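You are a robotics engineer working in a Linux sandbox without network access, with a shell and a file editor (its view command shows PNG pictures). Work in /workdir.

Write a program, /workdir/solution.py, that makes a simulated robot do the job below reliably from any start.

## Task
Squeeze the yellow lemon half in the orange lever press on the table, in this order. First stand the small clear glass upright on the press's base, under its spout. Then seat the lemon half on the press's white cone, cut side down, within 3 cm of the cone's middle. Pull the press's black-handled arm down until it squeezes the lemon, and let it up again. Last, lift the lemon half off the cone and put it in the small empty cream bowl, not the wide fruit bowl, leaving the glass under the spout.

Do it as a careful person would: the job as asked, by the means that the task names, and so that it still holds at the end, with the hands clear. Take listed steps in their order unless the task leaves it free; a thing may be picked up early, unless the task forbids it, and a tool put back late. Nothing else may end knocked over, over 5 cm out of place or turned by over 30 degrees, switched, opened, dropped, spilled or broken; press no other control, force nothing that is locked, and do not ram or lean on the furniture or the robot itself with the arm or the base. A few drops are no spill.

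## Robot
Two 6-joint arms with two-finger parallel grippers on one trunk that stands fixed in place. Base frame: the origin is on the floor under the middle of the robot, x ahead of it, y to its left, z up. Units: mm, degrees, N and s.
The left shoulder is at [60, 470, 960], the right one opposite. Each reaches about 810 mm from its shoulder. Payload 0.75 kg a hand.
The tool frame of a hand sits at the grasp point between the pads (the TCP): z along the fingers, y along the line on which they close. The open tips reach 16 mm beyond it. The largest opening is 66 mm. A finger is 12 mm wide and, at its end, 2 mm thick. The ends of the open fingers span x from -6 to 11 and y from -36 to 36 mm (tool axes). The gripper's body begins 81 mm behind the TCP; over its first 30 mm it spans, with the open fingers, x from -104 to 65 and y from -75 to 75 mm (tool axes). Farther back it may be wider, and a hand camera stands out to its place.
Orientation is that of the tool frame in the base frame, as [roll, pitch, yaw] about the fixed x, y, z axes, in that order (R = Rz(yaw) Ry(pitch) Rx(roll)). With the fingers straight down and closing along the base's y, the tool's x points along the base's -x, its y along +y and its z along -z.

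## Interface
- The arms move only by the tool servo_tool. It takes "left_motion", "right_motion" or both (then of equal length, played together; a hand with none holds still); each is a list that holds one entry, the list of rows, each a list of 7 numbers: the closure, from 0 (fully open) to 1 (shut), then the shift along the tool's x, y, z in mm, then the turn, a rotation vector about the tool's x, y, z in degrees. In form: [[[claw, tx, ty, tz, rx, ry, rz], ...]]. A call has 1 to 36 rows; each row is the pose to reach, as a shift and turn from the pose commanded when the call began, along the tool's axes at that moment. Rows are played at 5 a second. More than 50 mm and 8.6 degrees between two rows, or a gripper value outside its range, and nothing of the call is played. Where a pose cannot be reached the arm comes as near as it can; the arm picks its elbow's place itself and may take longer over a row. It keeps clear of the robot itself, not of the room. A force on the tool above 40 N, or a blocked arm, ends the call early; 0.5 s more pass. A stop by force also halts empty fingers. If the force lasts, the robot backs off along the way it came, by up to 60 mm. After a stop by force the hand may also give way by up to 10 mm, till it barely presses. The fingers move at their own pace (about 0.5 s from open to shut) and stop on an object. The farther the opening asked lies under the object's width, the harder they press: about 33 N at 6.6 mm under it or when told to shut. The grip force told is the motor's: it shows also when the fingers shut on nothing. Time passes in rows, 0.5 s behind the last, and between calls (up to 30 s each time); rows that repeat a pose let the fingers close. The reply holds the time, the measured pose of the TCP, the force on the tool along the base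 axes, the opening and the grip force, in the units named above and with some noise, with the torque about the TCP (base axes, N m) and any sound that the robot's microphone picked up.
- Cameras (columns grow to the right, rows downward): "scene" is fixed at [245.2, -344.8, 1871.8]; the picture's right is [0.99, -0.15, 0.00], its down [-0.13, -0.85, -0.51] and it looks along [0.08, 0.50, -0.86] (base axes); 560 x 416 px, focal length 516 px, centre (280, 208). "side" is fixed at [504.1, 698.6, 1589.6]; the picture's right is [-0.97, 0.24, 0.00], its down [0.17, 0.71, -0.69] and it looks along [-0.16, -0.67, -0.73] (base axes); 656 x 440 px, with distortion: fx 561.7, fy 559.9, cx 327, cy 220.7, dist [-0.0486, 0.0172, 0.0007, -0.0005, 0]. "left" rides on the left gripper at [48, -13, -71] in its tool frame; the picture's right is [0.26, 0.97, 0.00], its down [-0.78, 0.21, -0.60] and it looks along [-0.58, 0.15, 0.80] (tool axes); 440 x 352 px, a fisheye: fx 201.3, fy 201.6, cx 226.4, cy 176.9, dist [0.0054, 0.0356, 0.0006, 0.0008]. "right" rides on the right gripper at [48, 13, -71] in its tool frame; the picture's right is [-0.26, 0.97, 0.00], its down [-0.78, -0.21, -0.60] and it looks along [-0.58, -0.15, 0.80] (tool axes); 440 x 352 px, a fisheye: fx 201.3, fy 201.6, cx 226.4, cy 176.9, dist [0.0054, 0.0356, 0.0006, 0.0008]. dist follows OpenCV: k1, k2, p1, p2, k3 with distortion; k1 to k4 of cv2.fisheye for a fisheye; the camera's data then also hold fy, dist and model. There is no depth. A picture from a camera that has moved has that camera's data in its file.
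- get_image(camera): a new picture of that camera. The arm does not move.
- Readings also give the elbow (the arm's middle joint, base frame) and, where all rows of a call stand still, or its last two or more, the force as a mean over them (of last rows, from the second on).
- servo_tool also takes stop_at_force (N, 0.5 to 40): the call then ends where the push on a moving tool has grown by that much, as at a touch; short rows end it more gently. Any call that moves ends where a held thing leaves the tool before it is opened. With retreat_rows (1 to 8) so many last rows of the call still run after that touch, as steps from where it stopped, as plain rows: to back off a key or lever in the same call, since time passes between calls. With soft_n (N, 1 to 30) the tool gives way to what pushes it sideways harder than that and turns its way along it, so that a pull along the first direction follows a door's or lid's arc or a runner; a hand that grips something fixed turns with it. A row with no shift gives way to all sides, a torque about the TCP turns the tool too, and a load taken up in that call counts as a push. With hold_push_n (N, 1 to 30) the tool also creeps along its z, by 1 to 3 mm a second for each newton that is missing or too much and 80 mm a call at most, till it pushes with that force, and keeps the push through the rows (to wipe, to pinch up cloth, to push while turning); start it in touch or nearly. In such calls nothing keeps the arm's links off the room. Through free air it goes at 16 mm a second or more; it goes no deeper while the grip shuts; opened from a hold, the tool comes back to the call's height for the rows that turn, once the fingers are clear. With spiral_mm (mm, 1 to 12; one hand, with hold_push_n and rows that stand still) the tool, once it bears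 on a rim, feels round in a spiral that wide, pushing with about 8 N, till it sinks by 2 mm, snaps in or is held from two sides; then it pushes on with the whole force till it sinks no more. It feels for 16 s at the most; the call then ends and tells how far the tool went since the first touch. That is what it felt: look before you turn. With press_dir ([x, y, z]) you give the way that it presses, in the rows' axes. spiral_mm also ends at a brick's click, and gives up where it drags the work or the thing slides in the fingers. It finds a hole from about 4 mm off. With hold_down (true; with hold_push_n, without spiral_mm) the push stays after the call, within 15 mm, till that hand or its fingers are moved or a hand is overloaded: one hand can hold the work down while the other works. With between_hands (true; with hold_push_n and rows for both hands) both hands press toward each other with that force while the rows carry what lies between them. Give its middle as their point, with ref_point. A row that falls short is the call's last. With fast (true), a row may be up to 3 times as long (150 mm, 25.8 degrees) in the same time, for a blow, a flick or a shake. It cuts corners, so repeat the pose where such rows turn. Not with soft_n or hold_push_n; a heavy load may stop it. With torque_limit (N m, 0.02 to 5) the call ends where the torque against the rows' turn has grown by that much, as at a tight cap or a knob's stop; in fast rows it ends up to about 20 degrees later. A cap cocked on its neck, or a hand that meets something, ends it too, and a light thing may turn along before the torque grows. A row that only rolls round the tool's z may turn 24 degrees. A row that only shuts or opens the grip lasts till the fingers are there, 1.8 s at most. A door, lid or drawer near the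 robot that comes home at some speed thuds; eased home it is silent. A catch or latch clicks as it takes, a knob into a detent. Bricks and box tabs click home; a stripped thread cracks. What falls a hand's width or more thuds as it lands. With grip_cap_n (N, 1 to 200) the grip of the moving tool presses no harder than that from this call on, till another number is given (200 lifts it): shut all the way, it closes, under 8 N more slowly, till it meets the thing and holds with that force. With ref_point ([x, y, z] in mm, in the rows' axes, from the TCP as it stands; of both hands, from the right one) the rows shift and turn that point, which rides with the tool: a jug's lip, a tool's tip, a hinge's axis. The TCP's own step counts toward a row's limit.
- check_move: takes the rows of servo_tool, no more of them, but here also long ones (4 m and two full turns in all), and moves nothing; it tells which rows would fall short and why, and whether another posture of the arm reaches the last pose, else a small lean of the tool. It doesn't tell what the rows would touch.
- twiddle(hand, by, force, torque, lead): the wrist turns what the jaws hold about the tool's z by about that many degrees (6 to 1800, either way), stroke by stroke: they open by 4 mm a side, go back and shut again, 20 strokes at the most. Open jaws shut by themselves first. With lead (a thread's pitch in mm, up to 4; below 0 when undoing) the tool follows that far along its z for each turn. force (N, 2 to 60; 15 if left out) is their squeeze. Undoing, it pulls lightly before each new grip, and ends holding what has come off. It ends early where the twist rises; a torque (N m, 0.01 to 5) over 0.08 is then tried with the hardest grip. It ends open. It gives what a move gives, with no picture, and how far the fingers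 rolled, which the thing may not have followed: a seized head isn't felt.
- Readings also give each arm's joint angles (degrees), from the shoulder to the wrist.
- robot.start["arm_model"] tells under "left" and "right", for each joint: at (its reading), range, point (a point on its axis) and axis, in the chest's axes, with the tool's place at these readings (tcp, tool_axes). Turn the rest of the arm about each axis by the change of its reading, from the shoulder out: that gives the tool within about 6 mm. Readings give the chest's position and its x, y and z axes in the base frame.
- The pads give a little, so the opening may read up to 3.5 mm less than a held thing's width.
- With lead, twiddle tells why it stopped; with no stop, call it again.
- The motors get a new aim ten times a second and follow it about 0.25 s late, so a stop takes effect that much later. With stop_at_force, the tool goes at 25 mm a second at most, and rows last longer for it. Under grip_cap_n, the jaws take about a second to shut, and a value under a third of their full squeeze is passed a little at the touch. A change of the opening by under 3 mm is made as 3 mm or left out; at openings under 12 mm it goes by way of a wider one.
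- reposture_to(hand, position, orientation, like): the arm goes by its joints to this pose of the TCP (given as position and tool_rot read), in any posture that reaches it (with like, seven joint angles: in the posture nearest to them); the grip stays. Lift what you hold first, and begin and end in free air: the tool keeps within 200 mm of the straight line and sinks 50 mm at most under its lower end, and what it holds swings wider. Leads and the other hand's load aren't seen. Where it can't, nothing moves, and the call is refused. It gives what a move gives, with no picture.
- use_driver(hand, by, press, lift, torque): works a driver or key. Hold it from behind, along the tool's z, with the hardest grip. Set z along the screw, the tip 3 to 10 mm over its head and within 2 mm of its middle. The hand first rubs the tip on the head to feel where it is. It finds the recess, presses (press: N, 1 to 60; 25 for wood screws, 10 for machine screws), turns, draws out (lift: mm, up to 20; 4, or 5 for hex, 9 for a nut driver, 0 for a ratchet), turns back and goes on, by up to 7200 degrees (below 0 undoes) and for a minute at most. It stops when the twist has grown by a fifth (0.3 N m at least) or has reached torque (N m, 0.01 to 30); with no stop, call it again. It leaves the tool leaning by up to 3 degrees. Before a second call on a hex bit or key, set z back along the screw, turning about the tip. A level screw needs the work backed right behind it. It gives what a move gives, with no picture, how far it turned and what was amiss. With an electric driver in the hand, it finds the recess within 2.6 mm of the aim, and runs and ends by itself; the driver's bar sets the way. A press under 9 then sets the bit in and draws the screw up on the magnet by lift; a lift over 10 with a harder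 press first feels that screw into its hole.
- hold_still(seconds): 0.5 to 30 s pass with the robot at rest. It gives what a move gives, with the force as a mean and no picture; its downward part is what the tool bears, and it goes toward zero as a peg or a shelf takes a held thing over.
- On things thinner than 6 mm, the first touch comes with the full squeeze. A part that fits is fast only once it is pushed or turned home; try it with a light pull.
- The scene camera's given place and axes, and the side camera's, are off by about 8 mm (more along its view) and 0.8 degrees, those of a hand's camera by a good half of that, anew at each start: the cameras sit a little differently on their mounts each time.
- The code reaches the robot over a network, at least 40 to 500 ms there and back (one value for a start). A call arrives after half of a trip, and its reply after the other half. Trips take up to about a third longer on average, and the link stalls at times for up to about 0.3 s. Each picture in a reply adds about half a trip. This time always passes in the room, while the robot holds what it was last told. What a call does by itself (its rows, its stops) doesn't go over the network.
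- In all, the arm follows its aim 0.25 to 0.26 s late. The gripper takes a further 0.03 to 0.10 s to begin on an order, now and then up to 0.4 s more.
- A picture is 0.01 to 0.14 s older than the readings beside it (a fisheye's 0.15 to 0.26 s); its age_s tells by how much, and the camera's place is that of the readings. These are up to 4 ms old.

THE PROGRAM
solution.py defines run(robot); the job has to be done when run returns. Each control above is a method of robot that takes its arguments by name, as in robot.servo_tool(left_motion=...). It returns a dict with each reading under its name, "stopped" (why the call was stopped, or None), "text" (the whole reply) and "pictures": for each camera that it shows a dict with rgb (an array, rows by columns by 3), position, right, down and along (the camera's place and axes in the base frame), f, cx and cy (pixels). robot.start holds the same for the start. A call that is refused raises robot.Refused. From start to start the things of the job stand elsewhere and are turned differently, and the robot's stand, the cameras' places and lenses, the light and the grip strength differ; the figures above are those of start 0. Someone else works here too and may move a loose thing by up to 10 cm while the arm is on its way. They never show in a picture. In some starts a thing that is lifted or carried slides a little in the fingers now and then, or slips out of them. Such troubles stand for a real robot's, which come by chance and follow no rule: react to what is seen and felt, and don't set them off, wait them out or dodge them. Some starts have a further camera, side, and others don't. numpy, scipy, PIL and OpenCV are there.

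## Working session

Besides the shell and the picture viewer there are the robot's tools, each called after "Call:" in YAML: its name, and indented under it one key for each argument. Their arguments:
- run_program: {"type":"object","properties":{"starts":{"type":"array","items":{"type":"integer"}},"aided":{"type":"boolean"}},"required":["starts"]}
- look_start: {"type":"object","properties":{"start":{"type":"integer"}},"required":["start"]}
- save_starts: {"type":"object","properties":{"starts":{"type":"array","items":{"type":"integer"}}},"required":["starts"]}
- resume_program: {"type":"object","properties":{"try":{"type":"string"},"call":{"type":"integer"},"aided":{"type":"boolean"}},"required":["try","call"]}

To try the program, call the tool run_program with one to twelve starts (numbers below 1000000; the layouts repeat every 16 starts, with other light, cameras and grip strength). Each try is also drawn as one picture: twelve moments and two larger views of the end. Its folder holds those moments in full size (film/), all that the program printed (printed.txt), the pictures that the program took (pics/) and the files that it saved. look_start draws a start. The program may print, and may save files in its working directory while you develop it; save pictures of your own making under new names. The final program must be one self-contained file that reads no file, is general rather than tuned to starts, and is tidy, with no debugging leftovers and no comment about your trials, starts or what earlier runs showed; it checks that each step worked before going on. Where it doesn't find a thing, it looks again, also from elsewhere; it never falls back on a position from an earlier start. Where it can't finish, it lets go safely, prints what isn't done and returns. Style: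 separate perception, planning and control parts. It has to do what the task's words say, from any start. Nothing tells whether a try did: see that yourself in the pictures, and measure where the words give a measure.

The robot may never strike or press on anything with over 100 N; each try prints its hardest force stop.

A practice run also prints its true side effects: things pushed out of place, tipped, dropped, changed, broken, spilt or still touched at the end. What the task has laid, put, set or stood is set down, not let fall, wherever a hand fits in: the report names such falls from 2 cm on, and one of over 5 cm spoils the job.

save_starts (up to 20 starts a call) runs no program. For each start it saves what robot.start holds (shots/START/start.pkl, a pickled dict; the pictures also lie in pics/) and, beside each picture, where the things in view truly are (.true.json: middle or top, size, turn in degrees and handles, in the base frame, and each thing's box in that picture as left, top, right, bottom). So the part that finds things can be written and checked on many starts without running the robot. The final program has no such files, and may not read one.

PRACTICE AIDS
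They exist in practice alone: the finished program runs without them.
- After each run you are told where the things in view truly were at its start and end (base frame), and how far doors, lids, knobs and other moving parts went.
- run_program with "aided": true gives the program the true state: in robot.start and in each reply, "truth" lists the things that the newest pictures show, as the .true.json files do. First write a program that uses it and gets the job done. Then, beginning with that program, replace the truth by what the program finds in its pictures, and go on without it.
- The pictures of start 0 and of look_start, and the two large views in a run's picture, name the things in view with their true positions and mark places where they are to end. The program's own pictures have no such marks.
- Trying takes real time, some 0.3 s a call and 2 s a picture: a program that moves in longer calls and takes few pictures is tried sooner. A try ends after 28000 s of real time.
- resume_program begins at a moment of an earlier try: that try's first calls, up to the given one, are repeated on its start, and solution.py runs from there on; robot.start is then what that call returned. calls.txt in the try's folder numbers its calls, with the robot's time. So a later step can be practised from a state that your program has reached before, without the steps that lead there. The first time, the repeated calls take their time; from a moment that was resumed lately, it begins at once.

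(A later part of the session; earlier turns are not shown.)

Call:
run_program:
  starts: [201,202,203,204,205,206]
  aided: true

```text
start 201: the program ran to its end; ended at 251 s after 105 calls; force stops 0; side effects: none; picture: runs/025_start201/film.png
truly, at the start (base frame, mm): juice glass middle [473.0, -101.0, 790.0], turned 103.0 degrees; juice spout stand top [423.0, 100.0, 760.0], turned -90.0 degrees; lemon half middle [313.0, 24.0, 763.0], turned -117.0 degrees; citrus press middle [501.0, 100.0, 858.0], turned -90.0 degrees; citrus press arm middle [578.0, 100.0, 1098.0], turned to -0.0 degrees (shut 0.0, open 78.0); dessert bowl middle [333.0, 290.0, 771.0], turned -86.0 degrees; carrot baby food jar lid middle [380.0, 510.0, 808.0], turned -90.0 degrees; carrot baby food jar middle [380.0, 510.0, 778.0], turned -90.0 degrees; toddler spoon middle [380.0, 400.0, 748.0], turned 102.0 degrees; letter block middle [380.0, -290.0, 765.0], turned 90.0 degrees
truly, at the end (base frame, mm): juice glass middle [420.0, 107.0, 806.0], turned 166.0 degrees; juice spout stand top [423.0, 100.0, 760.0], turned -90.0 degrees; lemon half middle [329.0, 294.0, 772.0], turned -73.0 degrees; citrus press middle [501.0, 100.0, 858.0], turned -90.0 degrees; citrus press arm middle [578.0, 100.0, 1098.0], turned to -0.0 degrees (shut 0.0, open 78.0); dessert bowl middle [333.0, 290.0, 771.0], turned -86.0 degrees; carrot baby food jar lid middle [380.0, 510.0, 808.0], turned -90.0 degrees; carrot baby food jar middle [380.0, 510.0, 778.0], turned -90.0 degrees; toddler spoon middle [380.0, 400.0, 748.0], turned 102.0 degrees; letter block middle [380.0, -290.0, 765.0], turned 90.0 degrees
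truly, parts that move: citrus press arm turns from 0 (shut) to 78 (open) degrees: -0 at the start, -0 to 62.9 on the way, -0 at the end; reamer cone slides from 0 (shut) to 4 (open) mm: -0 at the start, -0 to 4 on the way, -0 at the end; left table drawer slides from 0 (shut) to 260 (open) mm: 0 at the start, 0 to 0 on the way, 0 at the end; nook window sash slides from 0 (shut) to 470 (open) mm: -0 at the start, -0 to -0 on the way, -0 at the end; right table drawer slides from 0 (shut) to 260 (open) mm: 0 at the start, 0 to 0 on the way, 0 at the end
cpu 37 calls 105

start 202: the program ran to its end; ended at 333 s after 150 calls; force stops 0; side effects: none; picture: runs/025_start202/film.png
truly, at the start (base frame, mm): juice glass middle [475.0, -80.0, 790.0], turned 96.0 degrees; juice spout stand top [484.0, 133.0, 760.0], turned -84.0 degrees; lemon half middle [326.0, 20.0, 763.0], turned 163.0 degrees; citrus press middle [561.0, 141.0, 858.0], turned -84.0 degrees; citrus press arm middle [637.0, 149.0, 1098.0], turned to -0.0 degrees (shut 0.0, open 78.0); dessert bowl middle [475.0, 334.0, 771.0], turned -94.0 degrees; carrot baby food jar lid middle [380.0, 560.0, 808.0], turned -90.0 degrees; carrot baby food jar middle [380.0, 560.0, 778.0], turned -90.0 degrees; toddler spoon middle [380.0, 450.0, 748.0], turned 102.0 degrees
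truly, at the end (base frame, mm): juice glass middle [490.0, 138.0, 806.0], turned 104.0 degrees; juice spout stand top [484.0, 133.0, 760.0], turned -84.0 degrees; lemon half middle [471.0, 336.0, 772.0], turned -95.0 degrees; citrus press middle [561.0, 141.0, 858.0], turned -84.0 degrees; citrus press arm middle [637.0, 149.0, 1098.0], turned to -0.0 degrees (shut 0.0, open 78.0); dessert bowl middle [475.0, 334.0, 771.0], turned -94.0 degrees; carrot baby food jar lid middle [380.0, 560.0, 808.0], turned -90.0 degrees; carrot baby food jar middle [380.0, 560.0, 778.0], turned -90.0 degrees; toddler spoon middle [380.0, 450.0, 748.0], turned 102.0 degrees
truly, parts that move: citrus press arm turns from 0 (shut) to 78 (open) degrees: -0 at the start, -0 to 62.8 on the way, -0 at the end; reamer cone slides from 0 (shut) to 4 (open) mm: -0 at the start, -0 to 4 on the way, -0 at the end; nook window sash slides from 0 (shut) to 470 (open) mm: -0 at the start, -0 to -0 on the way, -0 at the end
stand_glass: the glass is not where it was
seat_lemon: sabotage
seat_lemon: the lemon lies otherwise than planned
cpu 74 calls 150

start 203: the program ran to its end; ended at 283 s after 130 calls; force stops 0; side effects: none; picture: runs/025_start203/film.png
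truly, at the start (base frame, mm): juice glass middle [487.0, -121.0, 790.0], turned -175.0 degrees; juice spout stand top [423.0, 100.0, 760.0], turned -90.0 degrees; lemon half middle [417.0, -28.0, 763.0], turned -17.0 degrees; citrus press middle [501.0, 100.0, 858.0], turned -90.0 degrees; citrus press arm middle [578.0, 100.0, 1098.0], turned to -0.0 degrees (shut 0.0, open 78.0); dessert bowl middle [464.0, 261.0, 771.0], turned 75.0 degrees; carrot baby food jar lid middle [380.0, 510.0, 808.0], turned -90.0 degrees; carrot baby food jar middle [380.0, 510.0, 778.0], turned -90.0 degrees; toddler spoon middle [380.0, 400.0, 748.0], turned 102.0 degrees; letter block middle [380.0, -290.0, 765.0], turned 90.0 degrees
truly, at the end (base frame, mm): juice glass middle [418.0, 99.0, 806.0], turned -165.0 degrees; juice spout stand top [423.0, 100.0, 760.0], turned -90.0 degrees; lemon half middle [463.0, 262.0, 771.0], turned -37.0 degrees; citrus press middle [501.0, 100.0, 858.0], turned -90.0 degrees; citrus press arm middle [578.0, 100.0, 1098.0], turned to -0.0 degrees (shut 0.0, open 78.0); dessert bowl middle [464.0, 261.0, 771.0], turned 75.0 degrees; carrot baby food jar lid middle [380.0, 510.0, 808.0], turned -90.0 degrees; carrot baby food jar middle [380.0, 510.0, 778.0], turned -90.0 degrees; toddler spoon middle [380.0, 400.0, 748.0], turned 102.0 degrees; letter block middle [380.0, -290.0, 765.0], turned 90.0 degrees
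truly, parts that move: citrus press arm turns from 0 (shut) to 78 (open) degrees: -0 at the start, -0 to 62.8 on the way, -0 at the end; reamer cone slides from 0 (shut) to 4 (open) mm: -0 at the start, -0 to 4 on the way, -0 at the end; right table drawer slides from 0 (shut) to 260 (open) mm: 0 at the start, 0 to 0 on the way, 0 at the end; left table drawer slides from 0 (shut) to 260 (open) mm: 0 at the start, 0 to 0 on the way, 0 at the end; nook window sash slides from 0 (shut) to 470 (open) mm: -0 at the start, -0 to -0 on the way, -0 at the end
cpu 64 calls 130

start 204: the program ran to its end; ended at 196 s after 96 calls; force stops 0; side effects: none; picture: runs/025_start204/film.png
truly, at the start (base frame, mm): juice glass middle [467.0, -83.0, 790.0], turned -83.0 degrees; juice spout stand top [423.0, 100.0, 760.0], turned -90.0 degrees; lemon half middle [371.0, -25.0, 763.0], turned 111.0 degrees; citrus press middle [501.0, 100.0, 858.0], turned -90.0 degrees; citrus press arm middle [578.0, 100.0, 1098.0], turned to -0.0 degrees (shut 0.0, open 78.0); dessert bowl middle [326.0, 273.0, 771.0], turned 13.0 degrees; carrot baby food jar lid middle [380.0, 510.0, 808.0], turned -90.0 degrees; carrot baby food jar middle [380.0, 510.0, 778.0], turned -90.0 degrees; toddler spoon middle [380.0, 400.0, 748.0], turned 102.0 degrees; letter block middle [380.0, -290.0, 765.0], turned 90.0 degrees
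truly, at the end (base frame, mm): juice glass middle [427.0, 107.0, 806.0], turned -41.0 degrees; juice spout stand top [423.0, 100.0, 760.0], turned -90.0 degrees; lemon half middle [326.0, 274.0, 770.0], turned 48.0 degrees; citrus press middle [501.0, 100.0, 858.0], turned -90.0 degrees; citrus press arm middle [578.0, 100.0, 1098.0], turned to -0.0 degrees (shut 0.0, open 78.0); dessert bowl middle [326.0, 273.0, 771.0], turned 13.0 degrees; carrot baby food jar lid middle [380.0, 510.0, 808.0], turned -90.0 degrees; carrot baby food jar middle [380.0, 510.0, 778.0], turned -90.0 degrees; toddler spoon middle [380.0, 400.0, 748.0], turned 102.0 degrees; letter block middle [380.0, -290.0, 765.0], turned 90.0 degrees
truly, parts that move: citrus press arm turns from 0 (shut) to 78 (open) degrees: -0 at the start, -0 to 62.7 on the way, -0 at the end; reamer cone slides from 0 (shut) to 4 (open) mm: -0 at the start, -0 to 4 on the way, -0 at the end; left table drawer slides from 0 (shut) to 260 (open) mm: 0 at the start, 0 to 0 on the way, 0 at the end; right table drawer slides from 0 (shut) to 260 (open) mm: 0 at the start, 0 to 0 on the way, 0 at the end; nook window sash slides from 0 (shut) to 470 (open) mm: -0 at the start, -0 to -0 on the way, -0 at the end
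cpu 38 calls 96

start 205: the program ran to its end; ended at 230 s after 103 calls; force stops 0; side effects: none; picture: runs/025_start205/film.png
truly, at the start (base frame, mm): juice glass middle [463.0, 0.0, 790.0], turned -158.0 degrees; juice spout stand top [423.0, 150.0, 760.0], turned -90.0 degrees; lemon half middle [286.0, 29.0, 763.0], turned 90.0 degrees; citrus press middle [501.0, 150.0, 858.0], turned -90.0 degrees; citrus press arm middle [578.0, 150.0, 1098.0], turned to -0.0 degrees (shut 0.0, open 78.0); dessert bowl middle [436.0, 313.0, 771.0], turned 179.0 degrees; carrot baby food jar lid middle [380.0, 560.0, 808.0], turned -90.0 degrees; carrot baby food jar middle [380.0, 560.0, 778.0], turned -90.0 degrees; toddler spoon middle [380.0, 450.0, 748.0], turned 102.0 degrees
truly, at the end (base frame, mm): juice glass middle [421.0, 151.0, 806.0], turned -160.0 degrees; juice spout stand top [423.0, 150.0, 760.0], turned -90.0 degrees; lemon half middle [435.0, 313.0, 770.0], turned 141.0 degrees; citrus press middle [501.0, 150.0, 858.0], turned -90.0 degrees; citrus press arm middle [578.0, 150.0, 1098.0], turned to -0.0 degrees (shut 0.0, open 78.0); dessert bowl middle [436.0, 313.0, 771.0], turned 179.0 degrees; carrot baby food jar lid middle [380.0, 560.0, 808.0], turned -90.0 degrees; carrot baby food jar middle [380.0, 560.0, 778.0], turned -90.0 degrees; toddler spoon middle [380.0, 450.0, 748.0], turned 102.0 degrees
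truly, parts that move: citrus press arm turns from 0 (shut) to 78 (open) degrees: -0 at the start, -0 to 63.1 on the way, -0 at the end; reamer cone slides from 0 (shut) to 4 (open) mm: -0 at the start, -0 to 4 on the way, -0 at the end; left table drawer slides from 0 (shut) to 260 (open) mm: 0 at the start, 0 to 0 on the way, 0 at the end; right table drawer slides from 0 (shut) to 260 (open) mm: 0 at the start, 0 to 0 on the way, 0 at the end; nook window sash slides from 0 (shut) to 470 (open) mm: -0 at the start, -0 to -0 on the way, -0 at the end
cpu 49 calls 103

start 206: the program ran to its end; ended at 332 s after 126 calls; force stops 0; side effects: none; picture: runs/025_start206/film.png
truly, at the start (base frame, mm): juice glass middle [419.0, 82.0, 790.0], turned 8.0 degrees; juice spout stand top [485.0, 267.0, 760.0], turned -100.0 degrees; lemon half middle [300.0, 131.0, 763.0], turned 176.0 degrees; citrus press middle [562.0, 253.0, 858.0], turned -100.0 degrees; citrus press arm middle [638.0, 240.0, 1098.0], turned to -0.0 degrees (shut 0.0, open 78.0); dessert bowl middle [395.0, 421.0, 771.0], turned -3.0 degrees; carrot baby food jar lid middle [380.0, 660.0, 808.0], turned -90.0 degrees; toddler spoon middle [380.0, 550.0, 748.0], turned 102.0 degrees; carrot baby food jar middle [380.0, 660.0, 778.0], turned -90.0 degrees; reamer cone middle [601.0, 247.0, 914.0], slid to -0.0 (shut 0.0, open 4.0)
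truly, at the end (base frame, mm): juice glass middle [482.0, 274.0, 806.0], turned 11.0 degrees; juice spout stand top [485.0, 267.0, 760.0], turned -100.0 degrees; lemon half middle [391.0, 423.0, 772.0], turned -122.0 degrees; citrus press middle [562.0, 253.0, 858.0], turned -100.0 degrees; citrus press arm middle [638.0, 240.0, 1098.0], turned to -0.0 degrees (shut 0.0, open 78.0); dessert bowl middle [395.0, 421.0, 771.0], turned -3.0 degrees; carrot baby food jar lid middle [380.0, 660.0, 808.0], turned -90.0 degrees; toddler spoon middle [380.0, 550.0, 748.0], turned 102.0 degrees; carrot baby food jar middle [380.0, 660.0, 778.0], turned -90.0 degrees; reamer cone middle [601.0, 247.0, 914.0], slid to -0.0 (shut 0.0, open 4.0)
truly, parts that move: citrus press arm turns from 0 (shut) to 78 (open) degrees: -0 at the start, -0 to 63 on the way, -0 at the end; reamer cone slides from 0 (shut) to 4 (open) mm: -0 at the start, -0 to 4 on the way, -0 at the end; nook window sash slides from 0 (shut) to 470 (open) mm: -0 at the start, -0 to -0 on the way, -0 at the end
stand_glass: the glass lies otherwise than planned
cpu 93 calls 126
```

```bash
cd /workdir; ls; cat mk.sh; wc -l src/*; ls runs | tail -20; cat dev/sab.py
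```

```text
__pycache__
dev
mk.sh
pics
runs
shots
solution.py
src
src_v3
src_v4
src_v5
src_v6
src_v7
start0
tools_sum.py
v
#!/bin/sh
cd /workdir; if [ "$1" = clean ]; then cat src/*.py > solution.py; else cat src/*.py "$@" dev/dbg.py > solution.py; fi; python3 -m py_compile solution.py && python3 -m pyflakes solution.py 2>/dev/null; date
  176 src/a_head.py
  343 src/b_perc.py
  153 src/c_survey.py
  182 src/d_track.py
  222 src/e_plan.py
  259 src/f_grasp.py
  157 src/g_arm.py
  574 src/h_job.py
 2066 total
019_start33
019_start34
019_start35
019_start36
019_start37
019_start38
019_start40
019_start41
019_start43
020_start3
021_start3
022_start3
023_start3
024_start7
025_start201
025_start202
025_start203
025_start204
025_start205
025_start206
# development only: drops the lemon once during a carry, to practise the recovery
_travel = Arm.travel; _DROPS = []
def _travel2(self, goal, layout):
    if self.lemon is not None and not _DROPS and not self.lemon.overturned is None:
        rng = np.random.default_rng(int(abs(layout.press.position[0] * 1000)) % 100000)
        way = self.reach.free_way(self.joints, goal, *self._room_and_points(layout))
        spots = [s for s in layout.free_spots if Room(layout, ('table', 'lemon')).distances(s.position[None] + 15 * UP)[0] > 55 and np.linalg.norm((s.position - self.kinematics.shoulder)[:2]) < 600]
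        spots.sort(key=lambda s: s.distance(layout.press))
        for k in rng.permutation(min(len(spots), 40)):
            pose = Pose(spots[k].position + 110 * UP, tool_axes(azimuth_of(spots[k].position - self.kinematics.shoulder) + rng.uniform(-30, 30), -70))
            if self.reach.merit([pose], *self._room_and_points(layout)) > 0.7:
                _DROPS.append(1); D('SABOTAGE', pose.position); _travel(self, pose, layout)
                self.closure = 0.3; held = self.lemon; self.closure = 0.0; self._send([self.aim] * 4); self.closure = 1.0; self._send([self.aim] * 4)
                raise Trouble('sabotage')
    _travel(self, goal, layout)
Arm.travel = _travel2
```

```bash
cd /workdir; cat dev/sh.sh; dev/sh.sh 025_start202 "STEP seat_lemon" | cut -c1-220 | head -120
```

```text
#!/bin/sh
# short log: sh.sh RUN [from-pattern]
cut -c1-${W:-185} /workdir/runs/$1/dbg.txt | sed -n "/${2:-#}/,\$p" | grep -v -E "view press|travel|^END" | sed 's/vs cone f.l.u \[[^]]*\]//; s/ F=\[[^,]*, [^,]*,/ Fz=[/' | awk '/^PLAN/{last=$0; next} {if(last){print last; last=""} print}'
STEP seat_lemon
PLAN plan_lemon_pick 0.95 tilt 52 y 0 az -100
     locate lemon 55/55 shift=[-1.8 -1.2  3.8] -> [306.8  19.  745. ] | true [326.0, 20.0, 763.0] tilt 0 err [-1.2 -1.9  0. ]
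  #42 t=105.8 l _come_near.move r6 p=[340.6, 52.8, 799.9] Fz=[ 6.4] w=65.9 gf=0.1  
     locate lemon 53/54 shift=[ 1.   0.1 -2.3] -> [307.8  19.  745. ] | true [326.0, 20.0, 763.0] tilt 0 err [-0.2 -1.8  0. ]
  #44 t=108.1 l take_lemon.move r7 p=[338.6, 29.0, 766.6] Fz=[ 9.9] w=65.9 gf=0.0  
  #45 t=110.1 l take_lemon.grip r6 p=[338.3, 27.3, 766.7] Fz=[ 6.1] w=57.4 gf=17.6  
  #46 t=112.1 l take_lemon.move r7 p=[339.4, 36.7, 795.3] Fz=[ -10.9] w=56.6 gf=17.7  
     lemon_pose x1 41/47 held [ 9.  -0.2 17.3] lean f/l [-1.1  2.1]  | true [328.0, 27.0, 790.0] tilt 1 err [-0.6 -2.6  0. ]
PLAN plan_lemon_seat 0.95 tilt 51 y -1 az -10
SABOTAGE [294. 310. 855.]
PRINT seat_lemon: sabotage
  #52 t=130.6 l _recover.grip r6 p=[303.1, 310.9, 853.2] Fz=[ 3.9] w=0.0 gf=4.4  
  #53 t=132.1 l _recover.open_to r3 p=[303.1, 310.8, 853.2] Fz=[ 2.2] w=65.9 gf=0.1  
STEP find_again lemon
     lemon_pose x1 2/55 None | true [316.0, 290.0, 763.0] tilt 180
     lemon_pose x24 34/86 None | true [316.0, 290.0, 763.0] tilt 180
  #57 picture scene
STEP seat_lemon
PLAN plan_lemon_pick 0.77 tilt 44 y 0 az 80
     locate lemon 17/55 shift=[8.1 2.6 0.7] -> None | true [316.0, 290.0, 763.0] tilt 180
     lemon_pose x1 104/117 held [  9.5 -10.5  80.8] lean f/l [ 0.8 -0.2]  | true [316.0, 290.0, 763.0] tilt 180 err [ 1.   3.6 -0.1]
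PRINT seat_lemon: the lemon lies otherwise than planned
STEP seat_lemon
STEP _shift_lemon
PLAN plan_lemon_pick 0.72 tilt -122 y 0 az -75
     locate lemon 15/56 shift=[ 4.1 23.2  2.5] -> None | true [316.0, 290.0, 763.0] tilt 180
     lemon_pose x1 81/87 held [18.9 -0.5 98.5] lean f/l [1. 0.]  | true [316.0, 290.0, 763.0] tilt 180 err [1.  2.5 0.4]
  #62 t=161.5 l _come_near.move r6 p=[303.1, 261.0, 787.8] Fz=[ 3.4] w=65.9 gf=0.1  
     lemon_pose x1 12/52 None | true [316.0, 290.0, 763.0] tilt 180
  #64 t=163.8 l _still_there.move r7 p=[290.3, 222.7, 843.3] Fz=[ -6.2] w=65.9 gf=0.0  
     locate lemon 14/56 shift=[ 2.8 18.2  7.6] -> None | true [316.0, 290.0, 763.0] tilt 180
     lemon_pose x1 77/87 held [15.9 -0.1 96.3] lean f/l [0.9 0.3]  | true [316.0, 290.0, 763.0] tilt 180 err [0.2 1.7 1.3]
  #66 t=166.1 l _still_there.move r6 p=[302.2, 258.7, 789.5] Fz=[ 4.1] w=65.9 gf=0.1  
  #67 t=168.0 l take_lemon.move r7 p=[306.2, 295.7, 776.7] Fz=[ -8.7] w=65.9 gf=0.0  
  #68 t=170.2 l take_lemon.grip r6 p=[306.5, 296.0, 776.7] Fz=[ -1.4] w=55.8 gf=17.7  
  #69 t=172.1 l take_lemon.move r7 p=[304.0, 286.2, 804.9] Fz=[ -9.0] w=55.8 gf=17.6  
     lemon_pose x1 9/45 None | true [312.0, 282.0, 792.0] tilt 177
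     lemon_pose x1 10/45 None | true [312.0, 282.0, 792.0] tilt 177
PLAN plan_lemon_lay 0.72 tilt -42 y 2 az -144
     lemon_pose x1 39/44 held [-3.9  1.   0.3] lean f/l [-79.4  -3.4]  | true [369.0, 149.0, 906.0] tilt 79 err [ 1.   0.5 -0.8]
  #75 t=188.7 l lay_lemon.move r10 p=[373.1, 44.2, 837.9] Fz=[ 0.9] w=55.8 gf=17.4  
  #76 t=191.4 l lay_lemon.move r11 p=[373.1, 45.3, 771.6] Fz=[ 4.8] w=55.8 gf=17.4  
  #77 t=193.2 l lay_lemon.grip r6 p=[374.2, 43.8, 771.5] Fz=[ 2.5] w=57.3 gf=4.3  
  #78 t=196.7 l lay_lemon.move r15 p=[348.8, 26.9, 755.8] Fz=[ 4.8] w=56.3 gf=1.6  
  #79 t=197.5 l lay_lemon.relax r1 p=[348.7, 26.9, 756.0] Fz=[ -0.5] w=56.3 gf=1.9  
  #80 t=198.8 l lay_lemon.open_to r3 p=[348.9, 26.9, 756.0] Fz=[ -0.9] w=65.9 gf=0.1  
  #81 t=203.4 l lay_lemon.move r20 p=[350.5, 148.4, 893.7] Fz=[ -3.9] w=65.9 gf=0.0  
     locate lemon 50/55 shift=[-35.1 -25.5   1.3] -> [331.   20.6 745. ] | true [348.0, 18.0, 763.0] tilt 0 err [1.  1.9 0. ]
STEP seat_lemon
PLAN plan_lemon_pick 0.95 tilt 52 y 0 az -90
     locate lemon 55/55 shift=[ 0.8 -1.9  1.9] -> [331.8  18.7 745. ] | true [348.0, 18.0, 763.0] tilt 0 err [1.8 0.  0. ]
  #86 t=215.2 l _come_near.move r6 p=[361.0, 49.3, 800.5] Fz=[ 6.9] w=65.9 gf=0.1  
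     locate lemon 50/54 shift=[ 0.8 -0.4 -1.3] -> [332.7  18.3 745. ] | true [348.0, 18.0, 763.0] tilt 0 err [ 2.7 -0.3  0. ]
  #88 t=217.4 l take_lemon.move r7 p=[359.5, 29.2, 766.1] Fz=[ 7.4] w=65.9 gf=0.1  
  #89 t=219.5 l take_lemon.grip r6 p=[360.5, 28.1, 766.1] Fz=[ 6.4] w=54.7 gf=19.5  
  #90 t=221.5 l take_lemon.move r7 p=[358.4, 37.5, 797.4] Fz=[ -10.9] w=54.7 gf=19.2  
     lemon_pose x1 40/45 held [ 8.   0.1 17.3] lean f/l [-1.6 -0.2]  | true [347.0, 27.0, 794.0] tilt 1 err [ 3.2 -2.2 -0.2]
PLAN plan_lemon_seat 0.95 tilt 50 y -0 az -10
     lemon_pose x1 38/45 held [ 8.8  0.5 16.5] lean f/l [ 1.6 -1. ]  | true [518.0, 157.0, 988.0] tilt 2 err [ 0.9  0.3 -0.2]
  #94 t=232.0 l seat_lemon.move r9 p=[593.0, 153.2, 959.0] Fz=[ -0.2] w=54.7 gf=19.6  
     lemon_pose x1 43/45 held [ 9.2  0.3 16.6] lean f/l [1.  0.5]  | true [597.0, 144.0, 962.0] tilt 1 err [ 0.4 -0.1 -0.5]
     cone_top 57/57 f/l/u [0. 0. 0.] 
  #96 t=234.9 l _balance_lemon.ease_to r10 p=[593.7, 154.4, 952.2] Fz=[ 0.5] w=54.7 gf=19.2  
     lemon_pose x1 42/45 held [ 9.1  0.3 16.6] lean f/l [0.1 0.1]  | true [598.0, 144.0, 955.0] tilt 0 err [0.5 0.3 0.5]
     cone_top 57/57 f/l/u [ 0. -0. -0.] 
  #98 t=237.9 l _balance_lemon.ease_to r10 p=[595.8, 155.2, 949.1] Fz=[ 1.7] w=54.7 gf=19.0  
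     lemon_pose x1 41/45 held [ 8.8  0.4 16.9] lean f/l [-0.6 -0.5]  | true [600.0, 145.0, 952.0] tilt 0 err [ 0.5 -0.3  0.5]
     cone_top 58/58 f/l/u [0. 0. 0.] 
  #100 t=239.4 l _balance_lemon.nod r3 p=[596.1, 155.4, 947.7] Fz=[ 3.2] w=54.7 gf=19.3  
     lemon_pose x1 42/45 held [ 8.7  0.5 16.9] lean f/l [-1.  -0.5]  | true [600.0, 145.0, 951.0] tilt 0 err [0.8 0.  0. ]
     cone_top 56/58 f/l/u [ 0.1  0.  -0. ] 
  #102 t=240.7 l seat_lemon.relax r1 p=[596.0, 156.2, 947.8] Fz=[ -4.3] w=54.7 gf=19.6  
  #103 t=242.0 l seat_lemon.open_to r3 p=[596.6, 154.7, 949.1] Fz=[ 0.4] w=65.8 gf=0.0  
  #104 t=244.2 l seat_lemon.nod r8 p=[596.9, 155.5, 968.9] Fz=[ -2.1] w=65.8 gf=0.1  
  #105 t=246.3 l seat_lemon.move r8 p=[527.2, 165.9, 1003.4] Fz=[ -2.4] w=65.8 gf=0.1  
     lemon_pose x1 54/55 held [ 15.8   1.7 102.6] lean f/l [-0.1  0.1]  | true [600.0, 146.0, 951.0] tilt 0 err [-1.1  0.1  0.5]
STEP squeeze_lemon
STEP keep_glass_under_spout
STEP find_again glass
     locate glass 56/75 shift=[ 8.1  3.  -0.3] -> [474.2 135.9 760.5] | true [490.0, 138.0, 806.0] tilt 0 err [ 1.6 -2.  -0.5]
PLAN plan_lever 0.71 tilt 45 y -6 az 0
     lemon_pose x1 49/53 held [-221.9   85.6   82.7] lean f/l [ 0.2 -0.1]  | true [600.0, 146.0, 951.0] tilt 0 err [1.  1.  1.5]
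  #112 t=260.0 l pull_lever.move r7 p=[626.3, 153.0, 1181.3] Fz=[ -4.5] w=65.8 gf=0.1  
  #114 t=264.6 l pull_lever.grip r6 p=[625.7, 151.2, 1181.6] Fz=[ -0.6] w=19.7 gf=13.2  
STEP _stroke
  #115 t=268.1 l _stroke.swing r15 p=[502.3, 139.8, 1049.8] Fz=[ 7.3] w=19.7 gf=12.9  
  #116 t=269.3 l _stroke.swing r3 p=[500.1, 139.3, 1042.9] Fz=[ 6.2] w=19.7 gf=13.2  
  #117 t=270.4 l _stroke.swing r3 p=[498.5, 139.2, 1035.7] Fz=[ 6.8] w=19.7 gf=13.5  
  #118 t=271.6 l _stroke.swing r3 p=[497.2, 139.1, 1030.2] Fz=[ 7.2] w=19.7 gf=12.5  
  #119 t=272.7 l _stroke.swing r3 p=[496.3, 138.9, 1025.0] Fz=[ 8.1] w=19.7 gf=12.6  
  #120 t=273.9 l _stroke.swing r3 p=[495.6, 139.0, 1020.2] Fz=[ 9.2] w=19.8 gf=13.3  
  #121 t=275.0 l _stroke.swing r3 p=[495.4, 139.2, 1017.2] Fz=[ 12.5] w=20.2 gf=14.6  
  #122 t=277.0 l _stroke.swing r7 p=[500.6, 139.9, 1045.3] Fz=[ -3.3] w=19.7 gf=13.5  
  #123 t=280.7 l _stroke.swing r16 p=[626.8, 151.3, 1182.0] Fz=[ -1.2] w=19.7 gf=13.2  
  #124 t=282.1 l pull_lever.open_to r3 p=[627.4, 151.4, 1182.1] Fz=[ -0.1] w=65.9 gf=0.1  
  #125 t=284.0 l pull_lever.move r6 p=[606.8, 213.3, 1194.2] Fz=[ 4.4] w=65.9 gf=0.0  
     lemon_pose x1 49/53 held [-224.4   93.3   80.5] lean f/l [ 0.4 -0.1]  | true [600.0, 146.0, 951.0] tilt 0 err [0.6 0.6 0.9]
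STEP bowl_lemon
PLAN plan_lemon_pick 0.80 tilt 40 y 0 az 0
     lemon_pose x1 53/55 held [-19.4  -1.1  94.3] lean f/l [0.5 0. ]  | true [600.0, 146.0, 951.0] tilt 0 err [-1.  -0.   0.1]
  #130 t=298.1 l _come_near.move r6 p=[587.0, 151.1, 970.1] Fz=[ -3.6] w=65.9 gf=0.1  
     lemon_pose x1 53/54 held [14.4  0.6 39.6] lean f/l [0.7 0.1]  | true [600.0, 146.0, 951.0] tilt 0 err [-0.5 -0.1 -0.1]
  #132 t=301.3 l _straddle_lemon.ease_to r10 p=[597.4, 152.6, 958.2] Fz=[ 1.2] w=65.9 gf=0.2  
     lemon_pose x1 54/54 held [14.7 -0.6 23.8] lean f/l [0.4 0.4]  | true [600.0, 146.0, 951.0] tilt 0 err [-0.5  0.   0.1]
  #134 t=304.1 l _straddle_lemon.nod r8 p=[597.3, 152.2, 944.1] Fz=[ 2.0] w=65.9 gf=0.0  
  #135 t=306.2 l take_lemon.grip r6 p=[597.5, 152.5, 943.4] Fz=[ 1.7] w=58.4 gf=17.8  
  #136 t=308.2 l take_lemon.move r7 p=[588.1, 151.2, 973.6] Fz=[ -0.8] w=58.2 gf=18.0  
     lemon_pose x1 43/49 held [ 5.2 -0.  13.1] lean f/l [0.  0.2]  | true [591.0, 146.0, 981.0] tilt 0 err [-0.3 -0.2 -0.4]
PLAN plan_lemon_lay 0.85 tilt 5 y -0 az -19
     lemon_pose x1 47/49 held [ 4.7  0.1 13.1] lean f/l [31.6 -0.2]  | true [406.0, 257.0, 914.0] tilt 33 err [-0.6 -2.1 -1.5]
     locate bowl 17/17 shift=[-2.3 -1.8 -0. ] -> [456.5 330.8 745. ] | true [475.0, 334.0, 771.0] tilt 0 err [-2.2 -3.2 -0.3]
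  #141 t=315.9 l lay_lemon.move r10 p=[471.9, 333.7, 854.4] Fz=[ 1.9] w=58.2 gf=17.6  
     locate bowl 26/26 shift=[ 0.5  1.7 -1.1] -> [457.  332.5 745. ] | true [475.0, 334.0, 771.0] tilt 0 err [-1.7 -1.6 -0.3]
  #143 t=319.1 l lay_lemon.move r11 p=[472.1, 337.9, 787.0] Fz=[ 4.5] w=58.2 gf=17.3  
  #144 t=319.9 l lay_lemon.relax r1 p=[471.7, 338.3, 786.9] Fz=[ -3.4] w=58.2 gf=18.0  
  #145 t=321.2 l lay_lemon.open_to r3 p=[472.0, 338.2, 787.0] Fz=[ -1.7] w=65.9 gf=0.0  
  #146 t=325.4 l lay_lemon.move r18 p=[398.9, 259.5, 911.5] Fz=[ -2.9] w=65.9 gf=0.1  
STEP keep_glass_under_spout
STEP find_again glass
```

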